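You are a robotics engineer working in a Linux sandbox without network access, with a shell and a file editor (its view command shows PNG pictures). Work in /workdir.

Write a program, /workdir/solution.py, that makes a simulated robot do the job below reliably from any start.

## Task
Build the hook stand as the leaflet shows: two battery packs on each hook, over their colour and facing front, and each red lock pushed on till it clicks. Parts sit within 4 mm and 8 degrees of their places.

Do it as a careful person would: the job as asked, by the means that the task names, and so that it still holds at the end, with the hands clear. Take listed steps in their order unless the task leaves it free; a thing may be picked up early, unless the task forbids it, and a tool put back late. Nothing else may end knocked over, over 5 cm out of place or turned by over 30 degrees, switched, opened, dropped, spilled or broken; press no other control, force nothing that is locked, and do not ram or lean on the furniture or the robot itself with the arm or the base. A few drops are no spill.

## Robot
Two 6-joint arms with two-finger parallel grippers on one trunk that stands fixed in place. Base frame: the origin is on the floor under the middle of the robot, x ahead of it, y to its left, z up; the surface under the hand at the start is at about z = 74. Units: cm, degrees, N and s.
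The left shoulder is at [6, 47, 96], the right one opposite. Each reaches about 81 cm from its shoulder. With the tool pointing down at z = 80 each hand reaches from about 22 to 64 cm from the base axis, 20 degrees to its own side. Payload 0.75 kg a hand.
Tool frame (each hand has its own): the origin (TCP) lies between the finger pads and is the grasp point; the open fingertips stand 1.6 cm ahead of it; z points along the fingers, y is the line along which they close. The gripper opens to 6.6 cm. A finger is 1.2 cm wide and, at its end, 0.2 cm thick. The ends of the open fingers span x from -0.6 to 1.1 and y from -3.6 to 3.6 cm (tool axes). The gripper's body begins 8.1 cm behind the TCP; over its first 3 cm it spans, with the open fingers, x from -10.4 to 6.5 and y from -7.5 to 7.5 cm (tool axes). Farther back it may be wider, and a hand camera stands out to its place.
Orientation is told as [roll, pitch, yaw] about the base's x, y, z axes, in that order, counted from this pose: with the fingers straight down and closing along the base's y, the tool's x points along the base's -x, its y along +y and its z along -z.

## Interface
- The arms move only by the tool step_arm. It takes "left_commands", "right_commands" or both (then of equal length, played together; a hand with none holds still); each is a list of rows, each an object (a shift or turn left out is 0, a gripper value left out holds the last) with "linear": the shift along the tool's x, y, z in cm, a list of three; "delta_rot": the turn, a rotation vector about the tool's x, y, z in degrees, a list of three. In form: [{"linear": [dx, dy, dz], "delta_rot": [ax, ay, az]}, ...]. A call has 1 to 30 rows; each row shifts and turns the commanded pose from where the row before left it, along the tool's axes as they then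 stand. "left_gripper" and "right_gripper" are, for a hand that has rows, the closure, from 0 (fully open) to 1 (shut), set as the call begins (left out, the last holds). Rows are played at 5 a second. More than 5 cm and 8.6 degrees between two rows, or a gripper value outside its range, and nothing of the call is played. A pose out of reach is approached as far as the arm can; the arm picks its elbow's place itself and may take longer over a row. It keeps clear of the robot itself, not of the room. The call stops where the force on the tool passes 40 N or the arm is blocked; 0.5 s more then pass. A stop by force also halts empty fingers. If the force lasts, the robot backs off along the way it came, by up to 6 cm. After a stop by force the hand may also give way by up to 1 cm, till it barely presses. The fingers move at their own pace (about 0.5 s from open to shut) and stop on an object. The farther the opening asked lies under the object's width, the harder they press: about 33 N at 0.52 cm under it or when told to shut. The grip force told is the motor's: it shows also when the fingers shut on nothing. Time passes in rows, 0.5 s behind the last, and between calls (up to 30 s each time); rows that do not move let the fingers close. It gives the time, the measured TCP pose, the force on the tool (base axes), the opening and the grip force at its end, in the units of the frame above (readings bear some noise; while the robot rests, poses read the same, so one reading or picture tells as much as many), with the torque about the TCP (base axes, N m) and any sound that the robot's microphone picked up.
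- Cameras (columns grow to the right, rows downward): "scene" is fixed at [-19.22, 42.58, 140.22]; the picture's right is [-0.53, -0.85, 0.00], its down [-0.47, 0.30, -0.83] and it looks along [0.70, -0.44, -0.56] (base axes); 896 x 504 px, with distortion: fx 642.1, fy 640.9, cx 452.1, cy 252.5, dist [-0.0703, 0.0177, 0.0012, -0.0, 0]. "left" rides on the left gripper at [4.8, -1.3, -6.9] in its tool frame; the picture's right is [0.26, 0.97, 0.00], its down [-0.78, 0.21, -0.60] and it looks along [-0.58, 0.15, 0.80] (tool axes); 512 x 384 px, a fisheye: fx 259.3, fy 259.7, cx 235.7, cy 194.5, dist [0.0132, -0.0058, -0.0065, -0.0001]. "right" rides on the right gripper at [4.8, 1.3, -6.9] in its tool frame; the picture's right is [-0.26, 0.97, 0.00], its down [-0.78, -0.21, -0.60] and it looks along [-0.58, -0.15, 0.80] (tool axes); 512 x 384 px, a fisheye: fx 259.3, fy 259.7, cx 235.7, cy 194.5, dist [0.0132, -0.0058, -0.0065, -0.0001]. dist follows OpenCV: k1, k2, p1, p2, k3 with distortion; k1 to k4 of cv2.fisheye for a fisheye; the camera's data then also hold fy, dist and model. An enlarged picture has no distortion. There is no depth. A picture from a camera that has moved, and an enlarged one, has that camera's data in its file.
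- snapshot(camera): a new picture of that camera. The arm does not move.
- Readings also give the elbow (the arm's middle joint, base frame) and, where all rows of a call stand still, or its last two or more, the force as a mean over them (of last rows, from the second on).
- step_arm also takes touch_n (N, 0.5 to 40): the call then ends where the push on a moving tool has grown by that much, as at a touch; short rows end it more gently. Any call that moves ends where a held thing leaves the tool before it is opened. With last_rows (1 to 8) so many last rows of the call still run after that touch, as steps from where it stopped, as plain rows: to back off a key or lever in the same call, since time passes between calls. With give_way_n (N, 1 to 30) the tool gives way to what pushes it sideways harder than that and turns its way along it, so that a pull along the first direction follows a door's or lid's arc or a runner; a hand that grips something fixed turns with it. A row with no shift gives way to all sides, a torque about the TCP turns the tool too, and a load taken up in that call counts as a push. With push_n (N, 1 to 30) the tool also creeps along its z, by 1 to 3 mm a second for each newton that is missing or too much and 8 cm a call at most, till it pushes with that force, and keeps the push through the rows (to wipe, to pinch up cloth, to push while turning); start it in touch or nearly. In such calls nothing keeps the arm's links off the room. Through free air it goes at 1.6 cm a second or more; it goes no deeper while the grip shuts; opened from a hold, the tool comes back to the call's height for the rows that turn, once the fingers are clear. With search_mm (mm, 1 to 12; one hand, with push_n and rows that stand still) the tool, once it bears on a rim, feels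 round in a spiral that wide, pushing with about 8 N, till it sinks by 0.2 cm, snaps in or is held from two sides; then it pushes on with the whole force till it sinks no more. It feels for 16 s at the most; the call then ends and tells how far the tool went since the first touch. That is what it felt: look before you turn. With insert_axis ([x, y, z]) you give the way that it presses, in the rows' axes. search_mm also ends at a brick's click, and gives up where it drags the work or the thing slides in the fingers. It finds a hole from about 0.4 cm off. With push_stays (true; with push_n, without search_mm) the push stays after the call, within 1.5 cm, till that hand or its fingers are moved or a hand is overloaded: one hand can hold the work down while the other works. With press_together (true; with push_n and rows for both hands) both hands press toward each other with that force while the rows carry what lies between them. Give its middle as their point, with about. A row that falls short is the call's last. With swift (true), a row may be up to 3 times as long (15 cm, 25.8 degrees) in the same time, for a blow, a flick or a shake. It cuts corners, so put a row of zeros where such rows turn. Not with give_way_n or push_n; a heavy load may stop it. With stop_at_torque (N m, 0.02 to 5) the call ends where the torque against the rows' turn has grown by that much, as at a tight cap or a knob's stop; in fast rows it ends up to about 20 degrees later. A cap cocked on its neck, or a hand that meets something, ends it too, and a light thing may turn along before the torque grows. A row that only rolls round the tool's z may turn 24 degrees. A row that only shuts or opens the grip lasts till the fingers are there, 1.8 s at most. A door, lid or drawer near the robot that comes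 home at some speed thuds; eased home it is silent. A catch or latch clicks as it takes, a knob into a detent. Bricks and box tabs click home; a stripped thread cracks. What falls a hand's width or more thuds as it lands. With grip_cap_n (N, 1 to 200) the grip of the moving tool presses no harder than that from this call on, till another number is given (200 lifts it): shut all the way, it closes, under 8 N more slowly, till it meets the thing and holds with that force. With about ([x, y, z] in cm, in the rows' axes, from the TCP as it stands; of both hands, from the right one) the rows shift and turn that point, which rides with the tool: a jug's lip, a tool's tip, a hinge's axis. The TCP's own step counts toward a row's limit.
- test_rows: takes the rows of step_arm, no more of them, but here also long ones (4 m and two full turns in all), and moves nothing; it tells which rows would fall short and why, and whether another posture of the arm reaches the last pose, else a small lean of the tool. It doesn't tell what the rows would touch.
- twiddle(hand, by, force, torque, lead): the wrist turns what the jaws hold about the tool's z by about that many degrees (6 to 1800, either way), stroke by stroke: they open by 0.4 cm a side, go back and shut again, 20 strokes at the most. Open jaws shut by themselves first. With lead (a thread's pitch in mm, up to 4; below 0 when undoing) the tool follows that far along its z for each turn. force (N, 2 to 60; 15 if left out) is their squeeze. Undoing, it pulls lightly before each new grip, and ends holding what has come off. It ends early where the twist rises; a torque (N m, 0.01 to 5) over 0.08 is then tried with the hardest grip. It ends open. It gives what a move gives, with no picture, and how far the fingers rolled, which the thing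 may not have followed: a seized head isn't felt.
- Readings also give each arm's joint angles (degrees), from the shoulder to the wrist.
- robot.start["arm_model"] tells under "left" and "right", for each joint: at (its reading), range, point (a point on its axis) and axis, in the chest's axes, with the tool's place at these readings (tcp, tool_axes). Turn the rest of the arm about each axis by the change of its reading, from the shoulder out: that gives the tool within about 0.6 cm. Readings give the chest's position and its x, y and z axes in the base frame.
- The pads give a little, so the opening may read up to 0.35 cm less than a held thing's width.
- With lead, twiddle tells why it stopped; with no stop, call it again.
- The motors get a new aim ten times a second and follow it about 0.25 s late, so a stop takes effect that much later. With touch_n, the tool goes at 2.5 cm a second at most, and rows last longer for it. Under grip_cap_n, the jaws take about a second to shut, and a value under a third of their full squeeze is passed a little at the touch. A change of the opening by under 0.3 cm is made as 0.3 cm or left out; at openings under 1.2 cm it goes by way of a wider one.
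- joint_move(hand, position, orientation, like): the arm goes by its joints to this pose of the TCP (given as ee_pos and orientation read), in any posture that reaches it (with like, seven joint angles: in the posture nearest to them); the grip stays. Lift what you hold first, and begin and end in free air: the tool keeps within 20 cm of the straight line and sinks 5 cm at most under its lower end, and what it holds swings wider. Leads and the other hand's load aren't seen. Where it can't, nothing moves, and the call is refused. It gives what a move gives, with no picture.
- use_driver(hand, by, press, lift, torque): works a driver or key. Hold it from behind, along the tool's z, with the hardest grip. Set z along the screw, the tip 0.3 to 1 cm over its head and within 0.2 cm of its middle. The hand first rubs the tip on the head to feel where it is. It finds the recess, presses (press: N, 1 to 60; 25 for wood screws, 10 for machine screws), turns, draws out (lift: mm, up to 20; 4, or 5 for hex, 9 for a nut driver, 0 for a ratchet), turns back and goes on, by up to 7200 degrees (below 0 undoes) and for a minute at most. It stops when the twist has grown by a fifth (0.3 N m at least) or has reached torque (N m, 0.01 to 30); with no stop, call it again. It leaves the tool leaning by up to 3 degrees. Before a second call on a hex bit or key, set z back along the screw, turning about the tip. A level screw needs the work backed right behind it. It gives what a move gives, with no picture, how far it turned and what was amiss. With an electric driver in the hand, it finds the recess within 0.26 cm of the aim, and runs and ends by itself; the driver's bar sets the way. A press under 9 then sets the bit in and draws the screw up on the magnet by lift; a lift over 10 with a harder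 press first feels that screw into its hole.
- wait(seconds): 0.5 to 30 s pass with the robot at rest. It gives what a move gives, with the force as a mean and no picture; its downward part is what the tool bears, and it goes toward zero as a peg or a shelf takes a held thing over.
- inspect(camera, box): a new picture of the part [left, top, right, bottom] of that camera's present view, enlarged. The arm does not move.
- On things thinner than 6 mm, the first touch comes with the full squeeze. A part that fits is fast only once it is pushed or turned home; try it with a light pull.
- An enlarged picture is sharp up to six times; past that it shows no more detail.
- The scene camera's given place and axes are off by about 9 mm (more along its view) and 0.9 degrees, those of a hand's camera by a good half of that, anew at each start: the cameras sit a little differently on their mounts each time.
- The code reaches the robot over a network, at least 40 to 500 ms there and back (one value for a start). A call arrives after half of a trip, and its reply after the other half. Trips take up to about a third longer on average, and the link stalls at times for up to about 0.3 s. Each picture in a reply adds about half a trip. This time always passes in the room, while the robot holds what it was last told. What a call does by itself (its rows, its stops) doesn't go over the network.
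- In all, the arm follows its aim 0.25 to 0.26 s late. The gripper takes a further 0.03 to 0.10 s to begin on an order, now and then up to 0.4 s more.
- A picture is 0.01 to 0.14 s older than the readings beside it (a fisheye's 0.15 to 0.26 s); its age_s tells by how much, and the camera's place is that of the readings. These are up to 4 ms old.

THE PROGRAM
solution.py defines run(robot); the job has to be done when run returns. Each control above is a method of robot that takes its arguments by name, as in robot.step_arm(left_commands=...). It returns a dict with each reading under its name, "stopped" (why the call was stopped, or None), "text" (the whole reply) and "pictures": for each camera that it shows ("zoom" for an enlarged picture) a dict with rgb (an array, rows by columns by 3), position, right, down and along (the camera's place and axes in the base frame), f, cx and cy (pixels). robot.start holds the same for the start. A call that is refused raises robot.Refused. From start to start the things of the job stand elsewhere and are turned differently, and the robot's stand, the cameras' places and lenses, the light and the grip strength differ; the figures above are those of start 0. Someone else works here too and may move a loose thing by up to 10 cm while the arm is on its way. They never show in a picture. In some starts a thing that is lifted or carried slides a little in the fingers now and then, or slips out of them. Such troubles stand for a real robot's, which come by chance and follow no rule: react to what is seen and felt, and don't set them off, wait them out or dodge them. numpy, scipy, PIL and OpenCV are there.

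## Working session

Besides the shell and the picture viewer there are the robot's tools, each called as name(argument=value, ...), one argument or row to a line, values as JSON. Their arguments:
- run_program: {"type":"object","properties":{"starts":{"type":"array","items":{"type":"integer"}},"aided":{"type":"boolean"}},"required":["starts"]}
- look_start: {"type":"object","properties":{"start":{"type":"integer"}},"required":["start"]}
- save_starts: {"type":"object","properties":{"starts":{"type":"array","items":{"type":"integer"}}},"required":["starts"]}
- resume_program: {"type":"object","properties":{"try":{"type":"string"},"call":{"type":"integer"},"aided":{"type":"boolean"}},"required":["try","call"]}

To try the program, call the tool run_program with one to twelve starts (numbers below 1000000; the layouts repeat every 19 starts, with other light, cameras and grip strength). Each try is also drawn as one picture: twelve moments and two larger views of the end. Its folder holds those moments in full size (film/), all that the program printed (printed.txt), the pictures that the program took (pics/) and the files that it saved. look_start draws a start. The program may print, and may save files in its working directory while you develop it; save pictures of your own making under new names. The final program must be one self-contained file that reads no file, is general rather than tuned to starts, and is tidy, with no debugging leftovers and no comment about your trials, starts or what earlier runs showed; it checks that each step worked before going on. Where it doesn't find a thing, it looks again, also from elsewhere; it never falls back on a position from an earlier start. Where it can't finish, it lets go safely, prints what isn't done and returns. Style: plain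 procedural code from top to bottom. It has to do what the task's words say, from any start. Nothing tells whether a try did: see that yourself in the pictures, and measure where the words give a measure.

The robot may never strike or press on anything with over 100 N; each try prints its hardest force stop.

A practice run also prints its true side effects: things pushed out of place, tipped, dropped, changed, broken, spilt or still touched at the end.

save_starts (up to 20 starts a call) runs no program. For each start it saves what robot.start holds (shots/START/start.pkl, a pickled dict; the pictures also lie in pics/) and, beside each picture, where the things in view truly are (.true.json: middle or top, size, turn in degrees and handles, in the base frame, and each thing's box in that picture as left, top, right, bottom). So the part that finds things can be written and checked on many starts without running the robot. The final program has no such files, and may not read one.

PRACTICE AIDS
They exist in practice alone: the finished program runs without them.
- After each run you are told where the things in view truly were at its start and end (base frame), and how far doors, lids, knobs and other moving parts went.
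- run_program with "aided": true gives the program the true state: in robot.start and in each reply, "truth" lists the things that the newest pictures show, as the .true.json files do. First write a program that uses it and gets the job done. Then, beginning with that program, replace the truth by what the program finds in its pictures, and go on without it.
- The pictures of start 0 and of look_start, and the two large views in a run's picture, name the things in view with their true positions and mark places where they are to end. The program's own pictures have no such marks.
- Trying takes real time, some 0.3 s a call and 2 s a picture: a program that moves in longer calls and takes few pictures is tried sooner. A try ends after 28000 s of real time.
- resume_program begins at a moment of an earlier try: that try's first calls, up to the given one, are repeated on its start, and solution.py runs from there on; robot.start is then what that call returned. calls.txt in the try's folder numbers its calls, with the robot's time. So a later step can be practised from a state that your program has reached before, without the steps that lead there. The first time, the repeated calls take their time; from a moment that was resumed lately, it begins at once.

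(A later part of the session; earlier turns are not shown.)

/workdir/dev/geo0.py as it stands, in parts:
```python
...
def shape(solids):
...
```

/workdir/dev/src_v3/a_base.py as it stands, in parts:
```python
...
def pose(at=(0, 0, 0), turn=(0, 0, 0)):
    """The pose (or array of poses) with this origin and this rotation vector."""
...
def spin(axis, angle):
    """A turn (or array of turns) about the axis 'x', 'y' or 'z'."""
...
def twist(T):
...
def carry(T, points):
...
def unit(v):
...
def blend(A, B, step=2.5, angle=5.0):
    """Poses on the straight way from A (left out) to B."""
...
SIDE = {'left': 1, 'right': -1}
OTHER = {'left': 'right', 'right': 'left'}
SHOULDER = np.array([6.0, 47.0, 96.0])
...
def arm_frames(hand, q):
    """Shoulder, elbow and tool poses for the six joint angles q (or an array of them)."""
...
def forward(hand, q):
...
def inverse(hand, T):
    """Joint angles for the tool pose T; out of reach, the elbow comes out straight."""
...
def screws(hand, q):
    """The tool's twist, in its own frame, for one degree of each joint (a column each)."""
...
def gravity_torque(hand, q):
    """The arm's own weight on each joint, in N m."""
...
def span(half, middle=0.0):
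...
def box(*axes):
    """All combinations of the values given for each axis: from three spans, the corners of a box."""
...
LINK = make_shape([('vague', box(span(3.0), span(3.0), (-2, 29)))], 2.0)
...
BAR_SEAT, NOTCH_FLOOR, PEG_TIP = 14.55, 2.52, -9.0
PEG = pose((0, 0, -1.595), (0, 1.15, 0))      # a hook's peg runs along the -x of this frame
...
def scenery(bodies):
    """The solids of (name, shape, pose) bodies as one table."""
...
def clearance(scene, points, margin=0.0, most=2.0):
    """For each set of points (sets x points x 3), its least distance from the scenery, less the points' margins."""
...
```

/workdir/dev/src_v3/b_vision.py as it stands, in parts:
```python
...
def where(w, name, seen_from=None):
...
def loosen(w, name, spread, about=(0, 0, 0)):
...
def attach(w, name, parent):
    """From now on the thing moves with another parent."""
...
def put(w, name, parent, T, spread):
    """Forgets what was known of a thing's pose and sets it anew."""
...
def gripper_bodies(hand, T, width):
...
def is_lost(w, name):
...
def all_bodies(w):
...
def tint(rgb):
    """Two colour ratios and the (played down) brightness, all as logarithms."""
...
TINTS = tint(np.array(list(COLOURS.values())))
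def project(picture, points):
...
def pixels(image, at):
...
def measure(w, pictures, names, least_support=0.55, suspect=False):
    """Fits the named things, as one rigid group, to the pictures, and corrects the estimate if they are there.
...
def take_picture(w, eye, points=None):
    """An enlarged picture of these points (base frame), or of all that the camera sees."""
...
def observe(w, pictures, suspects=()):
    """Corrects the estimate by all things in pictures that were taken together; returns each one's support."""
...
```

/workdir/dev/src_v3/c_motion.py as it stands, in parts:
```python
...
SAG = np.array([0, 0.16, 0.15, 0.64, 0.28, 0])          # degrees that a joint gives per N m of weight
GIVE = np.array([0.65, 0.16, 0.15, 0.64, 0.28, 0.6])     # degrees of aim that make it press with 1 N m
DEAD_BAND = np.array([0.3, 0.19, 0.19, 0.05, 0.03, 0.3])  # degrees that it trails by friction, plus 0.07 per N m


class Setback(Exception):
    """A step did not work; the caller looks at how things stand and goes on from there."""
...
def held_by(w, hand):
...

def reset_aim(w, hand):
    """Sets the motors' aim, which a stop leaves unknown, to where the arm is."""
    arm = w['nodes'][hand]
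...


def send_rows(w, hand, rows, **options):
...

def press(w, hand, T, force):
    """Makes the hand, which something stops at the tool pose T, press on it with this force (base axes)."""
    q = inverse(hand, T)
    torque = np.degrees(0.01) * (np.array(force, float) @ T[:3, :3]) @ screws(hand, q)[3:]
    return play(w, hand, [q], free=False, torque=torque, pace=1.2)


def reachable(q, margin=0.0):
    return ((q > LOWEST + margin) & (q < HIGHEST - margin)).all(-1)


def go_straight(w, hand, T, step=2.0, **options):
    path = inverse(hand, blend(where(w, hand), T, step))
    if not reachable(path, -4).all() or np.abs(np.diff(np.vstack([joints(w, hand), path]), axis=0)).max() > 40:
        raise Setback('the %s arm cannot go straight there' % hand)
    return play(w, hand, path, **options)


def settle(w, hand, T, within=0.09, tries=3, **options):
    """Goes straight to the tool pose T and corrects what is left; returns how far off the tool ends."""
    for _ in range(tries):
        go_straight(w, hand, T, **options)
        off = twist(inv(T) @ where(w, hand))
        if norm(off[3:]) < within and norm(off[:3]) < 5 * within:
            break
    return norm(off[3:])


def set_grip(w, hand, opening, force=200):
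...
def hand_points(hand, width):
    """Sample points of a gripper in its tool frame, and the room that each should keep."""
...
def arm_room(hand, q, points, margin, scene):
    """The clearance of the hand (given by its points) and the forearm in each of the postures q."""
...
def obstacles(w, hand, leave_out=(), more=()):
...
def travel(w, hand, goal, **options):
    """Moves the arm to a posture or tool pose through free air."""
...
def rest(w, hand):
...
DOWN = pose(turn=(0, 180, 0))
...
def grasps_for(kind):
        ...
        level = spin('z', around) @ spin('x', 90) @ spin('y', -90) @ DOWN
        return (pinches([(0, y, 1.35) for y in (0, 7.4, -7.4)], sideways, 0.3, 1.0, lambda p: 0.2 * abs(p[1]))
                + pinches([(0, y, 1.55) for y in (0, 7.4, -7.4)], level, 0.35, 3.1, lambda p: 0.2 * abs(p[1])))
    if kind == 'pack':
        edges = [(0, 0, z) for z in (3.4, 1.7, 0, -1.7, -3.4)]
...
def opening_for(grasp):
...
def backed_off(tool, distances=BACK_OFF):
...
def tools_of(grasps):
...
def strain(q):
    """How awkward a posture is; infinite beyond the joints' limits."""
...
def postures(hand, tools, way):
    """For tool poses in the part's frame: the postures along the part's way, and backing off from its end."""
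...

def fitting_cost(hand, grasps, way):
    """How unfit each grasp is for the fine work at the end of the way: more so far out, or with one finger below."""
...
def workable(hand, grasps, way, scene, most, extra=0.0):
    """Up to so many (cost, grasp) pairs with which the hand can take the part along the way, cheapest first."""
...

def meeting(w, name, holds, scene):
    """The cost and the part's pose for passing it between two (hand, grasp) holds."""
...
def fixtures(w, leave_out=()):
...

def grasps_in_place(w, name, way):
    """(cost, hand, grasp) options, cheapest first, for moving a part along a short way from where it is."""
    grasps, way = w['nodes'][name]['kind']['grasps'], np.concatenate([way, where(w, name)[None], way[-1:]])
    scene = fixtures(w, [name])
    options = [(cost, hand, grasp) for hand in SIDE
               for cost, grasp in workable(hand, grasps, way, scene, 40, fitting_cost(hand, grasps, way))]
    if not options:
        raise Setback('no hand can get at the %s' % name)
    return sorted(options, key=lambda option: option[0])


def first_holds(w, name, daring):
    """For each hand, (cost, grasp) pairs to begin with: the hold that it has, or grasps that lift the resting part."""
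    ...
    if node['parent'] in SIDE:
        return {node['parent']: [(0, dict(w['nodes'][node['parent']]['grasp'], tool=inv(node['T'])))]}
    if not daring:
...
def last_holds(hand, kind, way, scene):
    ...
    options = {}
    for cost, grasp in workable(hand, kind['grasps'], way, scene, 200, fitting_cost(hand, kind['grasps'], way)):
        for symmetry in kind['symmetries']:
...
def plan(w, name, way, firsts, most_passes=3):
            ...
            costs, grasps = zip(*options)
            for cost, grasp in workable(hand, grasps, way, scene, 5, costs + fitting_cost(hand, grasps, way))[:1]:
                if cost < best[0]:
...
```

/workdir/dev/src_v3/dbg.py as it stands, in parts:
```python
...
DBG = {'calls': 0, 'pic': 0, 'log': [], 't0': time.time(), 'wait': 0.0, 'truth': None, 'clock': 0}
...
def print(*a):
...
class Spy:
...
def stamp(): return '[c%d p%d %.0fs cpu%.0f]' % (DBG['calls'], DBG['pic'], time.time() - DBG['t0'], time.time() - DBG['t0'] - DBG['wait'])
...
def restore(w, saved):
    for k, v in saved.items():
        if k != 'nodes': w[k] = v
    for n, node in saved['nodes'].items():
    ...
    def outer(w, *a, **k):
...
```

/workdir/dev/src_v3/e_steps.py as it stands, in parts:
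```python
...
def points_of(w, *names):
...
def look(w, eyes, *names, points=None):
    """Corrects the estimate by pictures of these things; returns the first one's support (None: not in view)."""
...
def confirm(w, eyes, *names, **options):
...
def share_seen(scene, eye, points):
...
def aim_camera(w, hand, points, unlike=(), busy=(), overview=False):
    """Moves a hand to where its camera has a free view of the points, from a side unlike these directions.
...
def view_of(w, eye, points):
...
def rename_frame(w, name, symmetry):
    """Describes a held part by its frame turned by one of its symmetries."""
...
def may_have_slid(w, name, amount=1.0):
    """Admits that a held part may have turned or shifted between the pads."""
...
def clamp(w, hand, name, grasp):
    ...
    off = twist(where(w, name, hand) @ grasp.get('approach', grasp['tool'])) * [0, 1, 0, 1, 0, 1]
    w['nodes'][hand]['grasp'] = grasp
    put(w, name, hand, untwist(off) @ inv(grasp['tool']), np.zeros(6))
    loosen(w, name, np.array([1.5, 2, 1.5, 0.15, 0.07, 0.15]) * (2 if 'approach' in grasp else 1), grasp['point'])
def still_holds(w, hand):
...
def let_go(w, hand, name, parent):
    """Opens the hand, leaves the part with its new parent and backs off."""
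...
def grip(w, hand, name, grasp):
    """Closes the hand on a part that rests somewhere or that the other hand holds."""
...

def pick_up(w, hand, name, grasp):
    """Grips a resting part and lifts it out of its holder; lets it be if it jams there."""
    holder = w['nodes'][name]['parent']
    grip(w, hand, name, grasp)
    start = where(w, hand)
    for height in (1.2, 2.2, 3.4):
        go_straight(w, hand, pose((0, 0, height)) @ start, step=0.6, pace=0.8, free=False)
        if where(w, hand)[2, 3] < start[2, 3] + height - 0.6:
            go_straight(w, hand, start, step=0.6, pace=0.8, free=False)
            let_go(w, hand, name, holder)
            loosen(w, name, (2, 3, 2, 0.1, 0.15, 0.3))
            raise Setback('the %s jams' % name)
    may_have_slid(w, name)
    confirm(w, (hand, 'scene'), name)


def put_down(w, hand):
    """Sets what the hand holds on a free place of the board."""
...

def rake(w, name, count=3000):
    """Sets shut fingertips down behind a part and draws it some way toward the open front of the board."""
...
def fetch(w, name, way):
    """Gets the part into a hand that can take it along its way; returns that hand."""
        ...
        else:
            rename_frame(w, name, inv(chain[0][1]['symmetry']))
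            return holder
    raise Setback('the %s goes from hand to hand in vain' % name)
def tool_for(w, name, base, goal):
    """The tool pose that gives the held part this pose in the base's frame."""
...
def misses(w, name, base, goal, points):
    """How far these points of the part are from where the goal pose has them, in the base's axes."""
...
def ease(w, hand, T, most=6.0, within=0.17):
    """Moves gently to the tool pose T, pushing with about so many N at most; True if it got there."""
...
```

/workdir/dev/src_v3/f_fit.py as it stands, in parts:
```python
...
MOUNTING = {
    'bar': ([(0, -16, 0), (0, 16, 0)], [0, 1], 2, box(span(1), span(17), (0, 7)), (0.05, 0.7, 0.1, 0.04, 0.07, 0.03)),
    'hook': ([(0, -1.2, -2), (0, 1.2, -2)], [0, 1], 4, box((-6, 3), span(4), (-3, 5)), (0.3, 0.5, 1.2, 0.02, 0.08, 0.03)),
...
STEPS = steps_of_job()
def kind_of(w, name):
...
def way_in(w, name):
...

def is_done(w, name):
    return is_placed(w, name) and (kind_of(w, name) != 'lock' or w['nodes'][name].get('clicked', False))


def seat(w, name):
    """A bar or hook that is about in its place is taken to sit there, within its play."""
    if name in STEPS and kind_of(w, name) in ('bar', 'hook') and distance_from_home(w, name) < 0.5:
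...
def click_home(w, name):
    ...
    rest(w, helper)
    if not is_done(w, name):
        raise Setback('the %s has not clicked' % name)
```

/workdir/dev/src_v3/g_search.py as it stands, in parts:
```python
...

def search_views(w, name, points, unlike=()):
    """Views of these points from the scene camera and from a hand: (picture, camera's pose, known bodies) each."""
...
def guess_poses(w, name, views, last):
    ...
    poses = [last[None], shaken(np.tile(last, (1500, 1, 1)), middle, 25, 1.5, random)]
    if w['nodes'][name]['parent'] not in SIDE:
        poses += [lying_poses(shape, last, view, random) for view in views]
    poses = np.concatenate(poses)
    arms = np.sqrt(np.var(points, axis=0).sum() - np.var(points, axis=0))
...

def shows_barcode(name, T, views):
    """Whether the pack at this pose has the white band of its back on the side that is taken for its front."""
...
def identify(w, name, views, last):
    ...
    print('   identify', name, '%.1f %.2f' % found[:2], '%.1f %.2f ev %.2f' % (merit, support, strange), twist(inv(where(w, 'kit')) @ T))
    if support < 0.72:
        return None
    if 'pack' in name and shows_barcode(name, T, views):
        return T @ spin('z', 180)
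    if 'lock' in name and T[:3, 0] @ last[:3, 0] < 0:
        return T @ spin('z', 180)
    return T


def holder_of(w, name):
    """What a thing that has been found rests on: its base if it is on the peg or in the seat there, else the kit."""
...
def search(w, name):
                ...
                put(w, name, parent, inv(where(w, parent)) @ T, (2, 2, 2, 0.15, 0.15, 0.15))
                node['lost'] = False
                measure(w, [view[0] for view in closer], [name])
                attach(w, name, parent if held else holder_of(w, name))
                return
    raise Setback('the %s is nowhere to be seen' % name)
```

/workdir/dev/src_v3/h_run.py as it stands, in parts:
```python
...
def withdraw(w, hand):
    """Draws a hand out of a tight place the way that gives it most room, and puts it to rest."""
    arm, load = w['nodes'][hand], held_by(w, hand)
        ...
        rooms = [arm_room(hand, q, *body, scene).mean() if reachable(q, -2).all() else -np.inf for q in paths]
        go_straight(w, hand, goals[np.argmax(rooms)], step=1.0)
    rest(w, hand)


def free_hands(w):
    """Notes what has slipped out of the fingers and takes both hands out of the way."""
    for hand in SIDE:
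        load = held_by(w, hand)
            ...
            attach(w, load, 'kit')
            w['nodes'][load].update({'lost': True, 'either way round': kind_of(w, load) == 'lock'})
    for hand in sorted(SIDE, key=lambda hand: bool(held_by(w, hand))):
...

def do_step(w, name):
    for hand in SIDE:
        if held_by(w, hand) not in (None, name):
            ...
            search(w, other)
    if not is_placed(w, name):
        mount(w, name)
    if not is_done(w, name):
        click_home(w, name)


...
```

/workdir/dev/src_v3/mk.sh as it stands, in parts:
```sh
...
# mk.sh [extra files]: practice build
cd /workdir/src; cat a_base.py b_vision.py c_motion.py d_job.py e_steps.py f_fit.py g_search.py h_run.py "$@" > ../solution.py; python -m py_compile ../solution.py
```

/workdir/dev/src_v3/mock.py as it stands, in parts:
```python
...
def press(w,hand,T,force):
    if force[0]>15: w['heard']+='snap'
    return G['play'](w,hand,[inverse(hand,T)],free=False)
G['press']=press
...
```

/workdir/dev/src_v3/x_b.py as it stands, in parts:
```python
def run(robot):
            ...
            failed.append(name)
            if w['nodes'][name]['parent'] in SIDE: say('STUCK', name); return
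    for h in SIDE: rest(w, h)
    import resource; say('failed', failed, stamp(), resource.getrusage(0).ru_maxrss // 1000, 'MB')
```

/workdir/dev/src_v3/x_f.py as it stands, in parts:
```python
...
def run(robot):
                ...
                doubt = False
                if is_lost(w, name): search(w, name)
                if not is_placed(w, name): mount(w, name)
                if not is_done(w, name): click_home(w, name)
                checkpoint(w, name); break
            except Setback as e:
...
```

```bash
cd /workdir/src; cat > /tmp/p1.py <<'E'
import re
def sub(f, old, new, n=1):
    s=open(f).read(); assert s.count(old)>=1, (f, old[:60]); assert n==0 or s.count(old)==n, (f, s.count(old), old[:60]); open(f,'w').write(s.replace(old,new))
def func(f, name, new):
    s=open(f).read(); m=re.search(r'^def %s\(.*?(?=^\S|\Z)'%name, s[s.index('def %s('%name):].replace('def %s('%name,'def %s('%name,1), re.S|re.M) if False else None
    i=s.index('def %s('%name); m=re.search(r'\n\n\n(?=\S)', s[i:]); j=i+m.start()+1 if m else len(s)
    open(f,'w').write(s[:i]+new.strip('\n')+'\n'+s[j:] if new else s[:i]+s[j+2:])
E
cat > /tmp/e1.py <<'E'
exec(open('/tmp/p1.py').read())
f='c_motion.py'
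sub(f,"""DEAD_BAND = np.array([0.3, 0.19, 0.19, 0.05, 0.03, 0.3])  # degrees that it trails by friction, plus 0.07 per N m
""","""DEAD_BAND = np.array([0.3, 0.19, 0.19, 0.05, 0.03, 0.3])  # degrees that it trails by friction, plus 0.07 per N m
MOST_LEAD = 6.9                                          # with an aim much farther ahead, a joint counts as blocked
""")
sub(f,"""            reset_aim(w, hand)
            raise""","""            for arm in SIDE:
                reset_aim(w, arm)
            raise""")
func(f,'play','''
def aim_rows(w, hand, q, pace):
    """Rows that take the motors' aim to the joint readings q, aiming off for weight and friction."""
    arm, weight, rows = w['nodes'][hand], gravity_torque(hand, q), []
    aim = q - SAG * weight - arm['drift'] + arm['push'] * (DEAD_BAND + 0.07 * np.abs(weight))
    for T in blend(arm['aim'], forward(hand, aim), pace, 1.73 * pace):
        d = twist(inv(arm['aim']) @ T)
        rows.append({'linear': d[3:].tolist(), 'delta_rot': d[:3].tolist()})
        arm['aim'] = T
    return rows


def play(w, hand, path, still=3, free=True, pace=4.8, **options):
    """Leads the arm through these true joint angles; in free air it learns from how far off it ends."""
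    arm = w['nodes'][hand]
    rows, at = [], arm['q']
    for q in path - arm['zero']:
        moves = np.abs(q - at) > 0.04
        arm['push'] = np.where(moves, np.sign(q - at), 0.5 * arm['push'])
        at = np.where(moves, q, at)
        rows += aim_rows(w, hand, q, pace)
    reply = send_rows(w, hand, rows + [{}] * still, **options)
    if free:
        arm['drift'] = np.clip(arm['drift'] + 0.5 * (arm['q'] - at), -2, 2)
    return reply
''')
func(f,'press','''
def press(w, hand, T, force):
    """Makes the hand, which something stops at the tool pose T, press on it with this force (base axes)."""
    arm, q = w['nodes'][hand], inverse(hand, T)
    force, motions = np.r_[0, 0, 0, np.array(force, float) @ T[:3, :3]], screws(hand, q)
    lead = GIVE * np.degrees(0.01) * (force @ motions)
    lead /= max(np.abs(lead).max() / MOST_LEAD, 1)
    arm['push'] = np.tanh(3 * solve(motions, unit(force)))
    send_rows(w, hand, aim_rows(w, hand, q - arm['zero'] + lead, 1.2) + [{}] * 3)


def relax(w, hand):
    press(w, hand, where(w, hand), (0, 0, 0))


def push(w, hand, along, forces, farthest, bias=(0, 0, 0)):
    """Presses along a direction with each of the forces in turn, steering the tool back onto its line; a snap ends it."""
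    start, gone, steer = where(w, hand), 0.0, np.array(bias, float)
    for force in forces:
        press(w, hand, pose(gone * along + steer) @ start, force * along)
        moved = (where(w, hand) - start)[:3, 3]
        gone = moved @ along
        print('   push', hand[0], force, np.array(DBG['last'][hand + '_mean force']), moved, steer)
        steer = np.clip(steer - moved + gone * along, -0.8, 0.8)
        if gone > farthest or 'snap' in w['heard']:
            break
    return moved
''')
sub(f,"""sideways, 0.3, 1.0, lambda p: 0.2 * abs(p[1]))
    if kind == 'hook':
        return (pinches""","""sideways, 0.3, 1.0, lambda p: np.inf if p[1] else 1)
    if kind == 'hook':
        return (pinches""")
func(f,'fitting_cost','''
def fitting_cost(hand, kind, grasps, way):
    """How unfit each grasp is for the fine work at the end of the way: more so far out, or with one finger below.

    A lock has to be pushed, for which the arm is too weak far to the side of its shoulder.
    """
    last = way[-1] @ tools_of(grasps)
    reach = last[:, :2, 3] - SHOULDER[:2] * [1, SIDE[hand]]
    stretch = (norm(reach, axis=1) - 67).clip(0) / 6
    lever = (np.abs(reach[:, 1]) - 45).clip(0, 10) / 2 * (kind['name'] == 'lock')
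    return np.array([grasp['cost'] for grasp in grasps]) + 0.6 * last[:, 2, 1] ** 2 + stretch ** 2 + lever ** 2
''')
sub(f,"""    grasps, way = w['nodes'][name]['kind']['grasps'], np.concatenate([way, where(w, name)[None], way[-1:]])
    scene = fixtures(w, [name])
    options = [(cost, hand, grasp) for hand in SIDE
               for cost, grasp in workable(hand, grasps, way, scene, 40, fitting_cost(hand, grasps, way))]
    if not options:
        raise Setback('no hand can get at the %s' % name)
    return sorted(options, key=lambda option: option[0])""","""    kind, way = w['nodes'][name]['kind'], np.concatenate([way, where(w, name)[None], way[-1:]])
    scene = fixtures(w, [name])
    options = [(cost, hand, grasp) for hand in SIDE
               for cost, grasp in workable(hand, kind['grasps'], way, scene, 40, fitting_cost(hand, kind, kind['grasps'], way))]
    if not options:
        raise Setback('no hand can get at the %s' % name)
    return min(options, key=lambda option: option[0])[1:]""")
sub(f,'''def grasps_in_place(w, name, way):
    """(cost, hand, grasp) options, cheapest first, for moving a part along a short way from where it is."""''','''def grasp_in_place(w, name, way):
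    """The hand and the grasp for moving a part along a short way from where it is."""''')
sub(f,"fitting_cost(hand, kind['grasps'], way)","fitting_cost(hand, kind, kind['grasps'], way)")
sub(f,"costs + fitting_cost(hand, grasps, way)","costs + fitting_cost(hand, kind, grasps, way)")
func(f,'meeting','''
def showing_place(w, name, holds, scene):
    """The cost and the part's pose, low over the board, where it can be in one (hand, grasp) hold or two at once."""
    turns = pose(turn=Rotation.random(1500, 0).as_rotvec(degrees=True))
    middle = np.mean([grasp['point'] for _, grasp in holds], axis=0)
    places = box((-23, -19, -15), (-12, 0, 12), (9, 16, 25))
    parts = (pose(carry(where(w, 'kit'), places))[:, None] @ turns @ pose(-middle)).reshape(-1, 4, 4)
    costs = np.repeat(0.07 * places[:, 2] - 0.08 * (places[:, 0] + 15), len(turns))
    for hand, grasp in holds:
        q = inverse(hand, parts @ grasp['tool'])
        costs = costs + strain(q) + 0.5 * ((parts @ grasp['tool'])[:, 2, :3] @ [-0.58, 0, 0.8] + 1)
        parts, costs = parts[np.isfinite(costs)], costs[np.isfinite(costs)]
    for k in np.argsort(costs)[:300]:
        room = [clearance(scene, carry(parts[k:k + 1], w['nodes'][name]['shape']['points']), most=3.0)[0] - 1]
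        links = []
        for hand, grasp in holds:
            q = postures(hand, grasp['tool'], parts[k:k + 1])
            fine = min(room) > 1.5 and np.isfinite(strain(q)).all() and np.ptp(q, axis=0).max() < 30
            room.append(arm_room(hand, q, *hand_points(hand, opening_for(grasp)), scene).min() if fine else 0)
            links.append(arm_frames(hand, q[0])[1])
        room += [clearance(scenery([('arm', LINK, links[0])]), carry(link, LINK['points'])[None], 5)[0] for link in links[1:]]
        if min(room) > 1.5:
            return costs[k], parts[k]
    return np.inf, None
''')
sub(f,"meeting(w, name,","showing_place(w, name,")
sub(f,"""        return {node['parent']: [(0, dict(w['nodes'][node['parent']]['grasp'], tool=inv(node['T'])))]}""","""        return {node['parent']: [(0, present_grasp(w, name))]}""")
sub(f,"""def first_holds(""",'''def present_grasp(w, name):
    node = w['nodes'][name]
    return dict(w['nodes'][node['parent']]['grasp'], tool=inv(node['T']))


def first_holds(''')

f='e_steps.py'
func(f,'pick_up','''
def pick_up(w, hand, name, grasp):
    """Grips a resting part and lifts it out of its holder; lets it be if it jams there."""
    holder, arm = w['nodes'][name]['parent'], w['nodes'][hand]
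    grip(w, hand, name, grasp)
    start, drift = where(w, hand), arm['drift']
    for height in (1.2, 2.4, 3.6):
        go_straight(w, hand, pose((0, 0, height)) @ start, step=0.6, pace=0.8, free=height > 2)
        if where(w, hand)[2, 3] < start[2, 3] + height - 1.7:
            arm['drift'] = drift
            go_straight(w, hand, start, step=0.6, pace=0.8, free=False)
            let_go(w, hand, name, holder)
            loosen(w, name, (2, 3, 2, 0.1, 0.15, 0.3))
            raise Setback('the %s jams' % name)
    may_have_slid(w, name)
    confirm(w, (hand, 'scene'), name)
''')
sub(f,"""            rename_frame(w, name, inv(chain[0][1]['symmetry']))
""","""            w['nodes'][holder]['grasp'] = chain[0][1]
            rename_frame(w, name, inv(chain[0][1]['symmetry']))
""")
sub(f,'''def rake(''','''def bear_down(w, name, spots, forces, hands, busy=()):
    """Presses shut fingertips down on one of these spots of a thing, clear of the busy bodies; returns the hand."""
    choices = box(range(len(spots)), np.arange(-90, 91, 22.5), (15, 30, 45, 58), np.arange(0, 360, 45))
    spots = np.array(spots, float)[choices[:, 0].astype(int)]
    tools = pose(spots) @ spin('z', choices[:, 1]) @ spin('y', -choices[:, 2]) @ DOWN @ spin('z', choices[:, 3]) @ pose((-0.35, 0, -1.6))
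    ways, best = pose(np.outer((0, 3.0), (0, 0, 1))) @ tools[:, None], (np.inf, None, None)
    for hand in hands:
        q, scene = inverse(hand, where(w, name) @ ways), obstacles(w, hand, more=busy)
        costs = strain(q).max(1) + (norm(spots - spots[0], axis=1) / 7) ** 1.5 + (choices[:, 2] / 50) ** 2
        points, margin = hand_points(hand, 0)
        behind = points[:, 2] < -0.4
        for k in np.argsort(costs):
            if costs[k] >= best[0]:
                break
            room = arm_room(hand, q[k], points[behind][::2], margin[behind][::2], scene).min()
            if room > 0.25 and costs[k] + 3 * max(0.8 - room, 0) < best[0]:
                best = costs[k] + 3 * max(0.8 - room, 0), hand, ways[k]
    if best[1] is None:
        raise Setback('no hand has room to press on the %s' % name)
    _, hand, (touching, above) = best
    print('bear down', name, hand, '%.1f' % best[0], carry(touching, np.array([(0.35, 0, 1.6)]))[0].round(0), touching[:3, 2].round(1), stamp())
    set_grip(w, hand, 0)
    travel(w, hand, where(w, name) @ above)
    look(w, [hand], name, points=carry(where(w, name) @ touching, box(span(4), span(4), span(2, 1.6))))
    go_straight(w, hand, where(w, name) @ touching, step=0.7, pace=0.8, free=False)
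    push(w, hand, np.array([0, 0, -1.0]), forces, 2.5)
    return hand


def lift_off(w, hand):
    relax(w, hand)
    go_straight(w, hand, pose((0, 0, 3)) @ where(w, hand), step=1.0)


def rake(''')

f='f_fit.py'
s=open(f).read(); i=s.index('def seat('); 
s=s[:i]+'''def is_engaged(w, name):
    """Whether the part is far enough into its seat, or onto its peg, to stay there."""
    (base, goal), kind = STEPS[name], kind_of(w, name)
    keys = np.array(MOUNTING[kind][0], float)
    if kind in ('pack', 'lock'):
        x, y, z = carry(inv(PEG) @ where(w, name, base), keys)[0]
        return PEG_TIP - 0.1 < x < 0 and np.hypot(y, z) < 0.9
    goals = goal @ w['nodes'][name]['kind']['symmetries']
    return any((np.abs(misses(w, name, base, G, keys)) < [0.5, 0.5, 1.6]).all() for G in goals)


def seat(w, name, within=0.3):
    """A bar, hook or lock that is about in its place is taken to sit there, within its play."""
    if name in STEPS and kind_of(w, name) != 'pack' and distance_from_home(w, name) < within:
        put(w, name, *STEPS[name], MOUNTING[kind_of(w, name)][4])


def hand_bodies(w, hand, T):
    """A gripper that lets its part go at the tool pose T and backs off."""
    return [body for tool in (T, backed_off(T)) for body in gripper_bodies(hand, tool, opening_for(w['nodes'][hand]['grasp']))]


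def watch(w, name):
    """Posts the free hand where it sees the held part meet its base; returns the cameras to use."""
    hand, base = w['nodes'][name]['parent'], STEPS[name][0]
    keys, way = np.array(MOUNTING[kind_of(w, name)][0], float), way_in(w, name)
    points = np.vstack([points_of(w, name, base), carry(where(w, base) @ way[1], keys)])
    near = [norm(points[:, None] - carry(T, keys), axis=2).min(1) < 2 for T in (where(w, name), where(w, base) @ way[2])]
    points = points[near[0] | near[1]]
    unlike = [view_of(w, hand, points), 0.8 * view_of(w, 'scene', points)]
    unlike += [np.array([0, 1, 0]), np.array([0, 0, 1])] if kind_of(w, name) == 'bar' else []
    busy = hand_bodies(w, hand, tool_for(w, name, base, way[-1]))
    return (hand, OTHER[hand], 'scene') if aim_camera(w, OTHER[hand], points, unlike, busy) else (hand, 'scene')


def check(w, name, eyes, slid=0.0):
    """Looks at a held part together with its base.  A hold in which the part has turned far is not trusted."""
    (base, goal), node = STEPS[name], w['nodes'][name]
    may_have_slid(w, name, slid)
    confirm(w, eyes, name, base, points=carry(where(w, base) @ goal, MOUNTING[kind_of(w, name)][3]))
    grasp = w['nodes'][node['parent']]['grasp']
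    if norm(twist(grasp['tool'] @ node['T'])[:3]) > 17:
        grasp['cost'] += 3
        raise Setback('the %s has turned in the fingers' % name)


def enter(w, name, eyes):
    """Lines the held part up with the mouth of its place and moves it in a little way."""
    hand, base, way = w['nodes'][name]['parent'], STEPS[name][0], way_in(w, name)
    keys, across, inside = MOUNTING[kind_of(w, name)][:3]
    either_way = w['nodes'][name].get('either way round') and kind_of(w, name) == 'lock'
    for _ in range(2 if either_way else 4):
        settle(w, hand, tool_for(w, name, base, way[0]), within=0.3)
        for _ in range(2):
            check(w, name, eyes)
            for _ in range(4):
                off = np.abs(misses(w, name, base, way[1], keys)).max(0)
                if off[across].max() < 0.1 and off.max() < 0.25:
                    break
                go_straight(w, hand, tool_for(w, name, base, way[1]), step=0.7, pace=1.0)
        for stop in way[2:inside + 1]:
            ease(w, hand, tool_for(w, name, base, stop))
        check(w, name, eyes, 1.0)
        print('entered', misses(w, name, base, way[inside], keys).ravel())
        if np.abs(misses(w, name, base, way[inside], keys)).max() < 0.45:
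            return
    if either_way:
        rename_frame(w, name, spin('z', 180))
    raise Setback('the %s does not go onto the %s' % (name, base))


def go_home(w, name, eyes, stops):
    """Eases the held part along the rest of its way."""
    hand, base, keys = w['nodes'][name]['parent'], STEPS[name][0], MOUNTING[kind_of(w, name)][0]
    for stop in stops[:-1]:
        ease(w, hand, tool_for(w, name, base, stop))
        check(w, name, eyes, 0.5)
    for _ in range(3):
        ease(w, hand, tool_for(w, name, base, stops[-1]))
        check(w, name, eyes, 0.5)
        print('placed', twist(inv(STEPS[name][1]) @ where(w, name, base)))
        off = np.abs(misses(w, name, base, stops[-1], keys)).max()
        if off < 0.25 or off > 0.5 and kind_of(w, name) == 'hook':
            break
    if off > 0.5:
        raise Setback('the %s does not go home' % name)


def back_out(w, name):
    """Draws the held part gently off its base; True if it has come clear."""
    hand = w['nodes'][name]['parent']
    outside, mouth = (where(w, STEPS[name][0]) @ way_in(w, name)[:2])[:, :3, 3]
    out = unit(outside - mouth)
    return ease(w, hand, pose(out * max((outside - where(w, name)[:3, 3]) @ out, 0)) @ where(w, hand), within=0.7)


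def click(w, name):
    """Pushes a held lock on, harder and harder till it snaps, while the other hand holds the stand down.

    Returns how far the hand rose, which may have lifted the hook.
    """
    hand, base = w['nodes'][name]['parent'], STEPS[name][0]
    spots = sorted(box(-10, np.arange(-15, 16, 3), 0.6), key=lambda spot: abs(spot[1] - 0.6 * where(w, name, 'stand')[1, 3]))
    w['nodes'][hand]['grasp']['cost'] += 3
    helper = bear_down(w, 'stand', spots, (10, 20, 28), [OTHER[hand]], hand_bodies(w, hand, where(w, hand)))
    try:
        rise = push(w, hand, where(w, base)[:3, 0], np.arange(5, 31, 2.5), 1.2, (0, 0, -0.2))[2]
        relax(w, hand)
        w['nodes'][name]['clicked'] = 'snap' in w['heard'] or not back_out(w, name)
    finally:
        lift_off(w, helper)
        loosen(w, 'stand', (0, 0, 0.7, 0.2, 0.2, 0))
    if not w['nodes'][name]['clicked']:
        raise Setback('the %s does not click' % name)
    return rise


def tamp(w, name):
    """Presses a bar or a hook that has stuck on its way down into its seat."""
    spots = [(0, 0, 0.28)] if kind_of(w, name) == 'hook' else box(0, (0, 7.4, -7.4), 3.1)
    for hand in SIDE:
        rest(w, hand)
    hand = bear_down(w, name, spots, (4, 8, 12, 15), list(SIDE))
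    lift_off(w, hand)
    seat(w, name, np.inf)
    loosen(w, name, (0, 0, 0, 0, 0, 0.3))
    confirm(w, (hand, 'scene'), name)
    print('tamped', name, twist(inv(STEPS[name][1]) @ where(w, name, STEPS[name][0])))
    rest(w, hand)


def mount(w, name):
    """Takes a part to its place on its base, by sight and by touch, and checks that it stays there."""
    base, kind, way = STEPS[name][0], kind_of(w, name), way_in(w, name)
    keys, _, inside, _, play_there = MOUNTING[kind]
    on_base, rise = w['nodes'][name]['parent'] == base, 0
    if on_base:
        hand, grasp = grasp_in_place(w, name, where(w, base) @ way[-2:])
        rest(w, OTHER[hand])
        grip(w, hand, name, grasp)
    else:
        hand = fetch(w, name, where(w, base) @ way)
        rest(w, OTHER[hand])
        travel(w, hand, tool_for(w, name, base, way[0] @ inv(way[1]) @ way[0]))
    seat(w, base)
    eyes = watch(w, name)
    w['heard'], w['nodes'][name]['clicked'] = '', False
    try:
        check(w, name, eyes, 1.0)
        if kind == 'pack' and w['nodes'][name].get('either way round'):
            check_front(w, name, eyes)
        if not on_base:
            enter(w, name, eyes)
        go_home(w, name, eyes, way[-2:] if on_base else way[inside + 1:])
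        if kind == 'lock':
            rise = click(w, name)
    except Setback:
        stays = kind in ('bar', 'hook') and is_engaged(w, name)
        if still_holds(w, hand) and (stays or not back_out(w, name)):
            let_go(w, hand, name, base)
        raise
    relax(w, hand)
    let_go(w, hand, name, base)
    loosen(w, name, play_there, keys[0] if kind == 'pack' else (0, 0, 0))
    seat(w, name, np.inf if kind == 'lock' else 0.3)
    loosen(w, base, (0, 0, 0, 0, 0, max(rise, 0)))
    support = look(w, (hand, 'scene') if kind == 'lock' else eyes, name, base) or 0
    print('final', twist(inv(STEPS[name][1]) @ where(w, name, base)), '%.2f' % support)
    if support < 0.6 or not is_placed(w, name):
        raise Setback('the %s does not sit right' % name)
    if rise > 0.3:
        tamp(w, base)
'''
open(f,'w').write(s)
E
python /tmp/e1.py; grep -n "heard" *.py | grep -v "^x_\|mock"
```

```text
b_vision.py:21:    w['heard'] += str(reply.get('heard', ''))
c_motion.py:96:        if gone > farthest or 'snap' in w['heard']:
d_job.py:33:    w = {'robot': robot, 'nodes': {}, 'P': np.zeros((0, 0)), 'heard': ''}
f_fit.py:170:        w['nodes'][name]['clicked'] = 'snap' in w['heard'] or not back_out(w, name)
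f_fit.py:208:    w['heard'], w['nodes'][name]['clicked'] = '', False
```

```bash
cd /workdir/src; cat > /tmp/e2.py <<'E'
exec(open('/tmp/p1.py').read())
sub('b_vision.py',"    w['heard'] += str(reply.get('heard', ''))","    w['snaps'] += 'snap' in str(reply.get('heard'))")
sub('d_job.py',"'heard': ''","'snaps': 0")
f='c_motion.py'
sub(f,"    start, gone, steer = where(w, hand), 0.0, np.array(bias, float)","    start, gone, steer, snaps = where(w, hand), 0.0, np.array(bias, float), w['snaps']")
sub(f,"'snap' in w['heard']","w['snaps'] > snaps")
sub('e_steps.py',"    w['nodes'][hand]['grasp'] = grasp\n","    w['nodes'][hand]['grasp'] = dict(grasp)\n")
f='f_fit.py'
sub(f,"""    w['heard'], w['nodes'][name]['clicked'] = '', False
""","""    w['snaps'], w['nodes'][name]['clicked'] = 0, False
""")
sub(f,"""        rise = push(w, hand, where(w, base)[:3, 0], np.arange(5, 31, 2.5), 1.2, (0, 0, -0.2))[2]
        relax(w, hand)
        w['nodes'][name]['clicked'] = 'snap' in w['heard'] or not back_out(w, name)""","""        rise = push(w, hand, where(w, base)[:3, 0], [5] if w['snaps'] else np.arange(5, 31, 2.5), 1.2, (0, 0, -0.2))[2]
        relax(w, hand)
        w['nodes'][name]['clicked'] = w['snaps'] > 0 or not back_out(w, name)""")
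func(f,'is_placed','')
func(f,'is_done','''
def is_done(w, name):
    node = w['nodes'][name]
    in_place = node['parent'] == STEPS[name][0] and not node.get('lost') and distance_from_home(w, name) < 0.33
    return in_place and (kind_of(w, name) != 'lock' or node.get('clicked', False))
''')
sub(f,"not is_placed(w, name)","not is_done(w, name)")
sub(f,"""    either_way = w['nodes'][name].get('either way round') and kind_of(w, name) == 'lock'
    for _ in range(2 if either_way else 4):""","""    is_lock = kind_of(w, name) == 'lock'
    for _ in range(2 if is_lock and w['nodes'][name].get('either way round') else 4):""")
sub(f,"""    if either_way:
        rename_frame""","""    if is_lock:
        rename_frame""")
sub(f,'''    """Lines the held part up with the mouth of its place and moves it in a little way."""''','''    """Lines the held part up with the mouth of its place and moves it in a little way.

    A lock that will not go on is taken to have its hole at the other end.
    """''')
sub(f,"def enter(",'''def front_votes(name, T, views):
    """Above zero if the pack at this pose shows lettering on its front or the white barcode on its back; below, if not."""
    votes, colour = 0, TINTS[MATERIALS.index(name.split()[0]), :2]
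    for picture, camera, bodies in views:
        facing = unit((T - camera)[:3, 3]) @ T[:3, 0]
        band, card = (carry(T, box(-0.125 * np.sign(facing), y, z)) for y, z in
                      ((np.linspace(-2.2, 2.2, 23), np.linspace(1.75, 2.45, 5)), ((-2.4, -2, -1.6, 1.6, 2, 2.4), (3.7, 4, 4.3))))
        at = [project(picture, carry(inv(camera), points))[None] for points in (band, card)]
        on_band, on_card = (tint(pixels(picture['image'], some))[0, :, :2] @ colour / (colour @ colour) for some in at)
        in_view = ((at[0] > 0) & (at[0] < picture['image'].shape[1::-1])).all() and share_seen(scenery(bodies), camera[:3, 3], band) > 0.9
        if in_view and np.median(on_card) > 0.45:
            most_colour = np.percentile(on_band.reshape(23, 5).mean(1), 90) / np.median(on_card)
            votes += facing * abs(facing) * np.clip((most_colour - 0.38) / 0.1, -1, 1)
    return votes


def check_front(w, name, eyes):
    """Makes sure that a held pack which has been out of sight is not back to front."""
    others = [body for body in all_bodies(w) if body[0] != name]
    views = [(take_picture(w, eye, points_of(w, name)), where(w, eye + ' camera'), others) for eye in eyes]
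    print('front votes', [round(front_votes(name, where(w, name), [v]), 2) for v in views], stamp())
    if front_votes(name, where(w, name), views) < -0.15:
        rename_frame(w, name, spin('z', 180))
        raise Setback('the %s is back to front' % name)


def enter(''')
sub(f,"""    print('tamped', name, twist(inv(STEPS[name][1]) @ where(w, name, STEPS[name][0])))
    rest(w, hand)
""","""    print('tamped', name, twist(inv(STEPS[name][1]) @ where(w, name, STEPS[name][0])))
    rest(w, hand)
    if not is_done(w, name):
        raise Setback('the %s does not go home' % name)
""")

f='g_search.py'
func(f,'shows_barcode','')
func(f,'holder_of','''
def still_mounted(w, name):
    """Whether a close look, from one of two sides, shows a mounted part or what hangs on it where it was."""
    w['nodes'][name]['lost'] = False
    children = [child for child in STEPS if w['nodes'][child]['parent'] == name and not is_lost(w, child)]
    points, unlike = points_of(w, name, *children), [np.array([0, 0, 1])]
    for _ in range(2):
        loosen(w, name, MOUNTING[kind_of(w, name)][4])
        eyes = post_cameras(w, name, points, unlike, False)
        support = observe(w, [take_picture(w, eye, points) for eye in eyes], [name])
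        unlike.append(view_of(w, eyes[-1], points))
        print('   still mounted?', name, {n: round(support.get(n, -1), 2) for n in [name] + children}, '%.2f' % distance_from_home(w, name))
        if is_engaged(w, name) and max(support.get(name, 0) + 0.1, np.median([support.get(child, 0) for child in children] or 0)) > 0.8:
            return True
    return False
''')
func(f,'search_views','''
def post_cameras(w, name, points, unlike, overview):
    """Brings a free hand to where it sees these points of a thing; returns the cameras to use."""
    eyes = ['scene']
    for hand in sorted(SIDE, key=lambda hand: -SIDE[hand] * points[:, 1].mean()):
        if not held_by(w, hand) and len(eyes) == 1:
            if not held_by(w, OTHER[hand]):
                rest(w, OTHER[hand])
            eyes += [hand] * aim_camera(w, hand, points, unlike, overview=overview)
    return eyes + [hand for hand in SIDE if held_by(w, hand) == name]


def search_views(w, name, points, unlike=()):
    """Views of these points from the scene camera and from a hand: (picture, camera's pose, known bodies) each."""
    eyes = post_cameras(w, name, points, unlike, w['nodes'][name]['parent'] not in SIDE)
    pictures = [take_picture(w, eye, points) for eye in eyes]
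    observe(w, pictures)
    bodies, material = all_bodies(w), w['nodes'][name]['shape']['material'][0]
    cameras = [where(w, picture['camera']) for picture in pictures]
    return [(dict(picture, **compare_with_ground(picture, camera, scenery(bodies), material)), camera, bodies)
            for picture, camera in zip(pictures, cameras)]
''')
sub(f,"""    if w['nodes'][name]['parent'] not in SIDE:
        poses += [lying_poses(shape, last, view, random) for view in views]
""","""    if w['nodes'][name]['parent'] in SIDE:
        pinch = where(w, w['nodes'][name]['parent']) @ pose((0.35, 0, 1.1))
        slides = pose(random.normal(size=(4000, 3)) * [0.7, 0, 0.7]) @ spin('y', random.normal(0, 50, 4000))
        poses.append(pinch @ slides @ inv(pinch) @ last)
    else:
        poses += [lying_poses(shape, last, view, random) for view in views]
""")
sub(f,"""    if support < 0.72:
        return None
    if 'pack' in name and shows_barcode(name, T, views):
        return T @ spin('z', 180)
    if 'lock' in name and T[:3, 0] @ last[:3, 0] < 0:
        return T @ spin('z', 180)
    return T
""","""    if support < 0.72 or merit < 2:
        return None
    alike = 0.15 * T[:3, 0] @ last[:3, 0]
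    if 'pack' in name:
        print('   votes %.2f alike %.2f' % (front_votes(name, T, views), alike))
    if 'pack' in name and front_votes(name, T, views) + alike < 0 or 'lock' in name and alike < 0:
        return T @ spin('z', 180)
    return T
""")
sub(f,"""    node = w['nodes'][name]
    node['lost'], last, held""","""    node = w['nodes'][name]
    if name in STEPS and node['parent'] == STEPS[name][0] and still_mounted(w, name):
        return
    node['lost'], last, held""")
sub(f,"""                node['lost'] = False
                measure(w, [view[0] for view in closer], [name])
                attach(w, name, parent if held else holder_of(w, name))
                return
    raise""","""                node['lost'] = False
                measure(w, [view[0] for view in closer], [name])
                if not held:
                    node['either way round'] = node.get('either way round') or 'pack' in name or T[:3, 0] @ last[:3, 0] < 0.8
                    if name in STEPS and not is_lost(w, STEPS[name][0]) and is_engaged(w, name):
                        attach(w, name, STEPS[name][0])
                return
    if held:
        put_down(w, node['parent'])
    raise""")

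f='h_run.py'
sub(f,'''    """Draws a hand out of a tight place the way that gives it most room, and puts it to rest."""''','''    """Draws a hand out of a tight place the way that gives it most room, and takes it to rest or its load to be seen."""''')
sub(f,"""        go_straight(w, hand, goals[np.argmax(rooms)], step=1.0)
    rest(w, hand)
""","""        go_straight(w, hand, goals[np.argmax(rooms)], step=1.0)
    place = showing_place(w, load, [(hand, present_grasp(w, load))], fixtures(w, [load]))[1] if load else None
    if place is None:
        rest(w, hand)
    else:
        travel(w, hand, place @ inv(w['nodes'][load]['T']))
""")
sub(f,"{'lost': True, 'either way round': kind_of(w, load) == 'lock'}","{'lost': True, 'either way round': True}")
sub(f,"""    if not is_placed(w, name):
        mount(w, name)
    if not is_done(w, name):
        click_home(w, name)
""","""    node = w['nodes'][name]
    if is_done(w, name):
        return
    node['tamped'] = kind_of(w, name) in ('bar', 'hook') and node['parent'] == STEPS[name][0] and not node.get('tamped')
    if node['tamped']:
        tamp(w, name)
    else:
        mount(w, name)
""")
sub('mock.py',"""    if force[0]>15: w['heard']+='snap'
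    return G['play'](w,hand,[inverse(hand,T)],free=False)""","""    if force[0]>15: w['snaps']+=1
    return G['play'](w,hand,inverse(hand,T)[None],free=False)""")
sub('x_f.py',"""                if is_lost(w, name): search(w, name)
                if not is_placed(w, name): mount(w, name)
                if not is_done(w, name): click_home(w, name)
""","""                do_step(w, name)
""")
sub('dbg.py',"    for k, v in saved.items():\n        if k != 'nodes': w[k] = v","    for k, v in saved.items():\n        if k not in ('nodes', 'heard'): w[k] = v")
E
python /tmp/e2.py; ./mk.sh dbg.py; python -m pyflakes ../solution.py 2>&1 | head; sed -n '/^def search(/,$p' g_search.py
```

```text
python3.13: No module named pyflakes
def search(w, name):
    """Finds a thing anew, patch by patch outward from where it last was, and on a second round from other sides."""
    node = w['nodes'][name]
    if name in STEPS and node['parent'] == STEPS[name][0] and still_mounted(w, name):
        return
    node['lost'], last, held = True, where(w, name), node['parent'] in SIDE
    corners = box(span(13), span(13), (0, 4))
    places = carry(where(w, 'kit'), PATCHES)
    places = [last[:3, 3] * [1, 1, 0] + [0, 0, BOARD_TOP], *places[np.argsort(norm(places - last[:3, 3], axis=1))]]
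    patches = [points_of(w, name)] if held else [np.vstack([corners + places[0], points_of(w, name)])] + [corners + p for p in places[1:]]
    seen_from = [[] for _ in patches]
    for k in list(range(len(patches))) * 2:
        views = search_views(w, name, patches[k], seen_from[k])
        seen_from[k].append(unit(patches[k].mean(0) - views[-1][1][:3, 3]))
        score, poses = guess_poses(w, name, views, last)
        candidates = [last] if k == 0 and fit_anew(w, name, views, [last])[1] > 0.65 else []
        for T in poses[score > 0.22]:
            if len(candidates) < 2 and all(norm((T - other)[:3, 3]) > 10 for other in candidates):
                candidates.append(T)
        print('   patch', k, len(views), '%.2f' % score[0], twist(inv(where(w, 'kit')) @ poses[0]), len(candidates), stamp())
        for T in candidates:
            around = carry(T, node['shape']['points'])
            closer = search_views(w, name, np.vstack([around + 2, around - 2]), seen_from[k][-1:])
            T = identify(w, name, closer + views[1:], T if norm((T - last)[:3, 3]) > 3 else last)
            if T is not None:
                parent = node['parent'] if held else 'kit'
                put(w, name, parent, inv(where(w, parent)) @ T, (2, 2, 2, 0.15, 0.15, 0.15))
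                node['lost'] = False
                measure(w, [view[0] for view in closer], [name])
                if not held:
                    node['either way round'] = node.get('either way round') or 'pack' in name or T[:3, 0] @ last[:3, 0] < 0.8
                    if name in STEPS and not is_lost(w, STEPS[name][0]) and is_engaged(w, name):
                        attach(w, name, STEPS[name][0])
                return
    if held:
        put_down(w, node['parent'])
    raise Setback('the %s is nowhere to be seen' % name)
```

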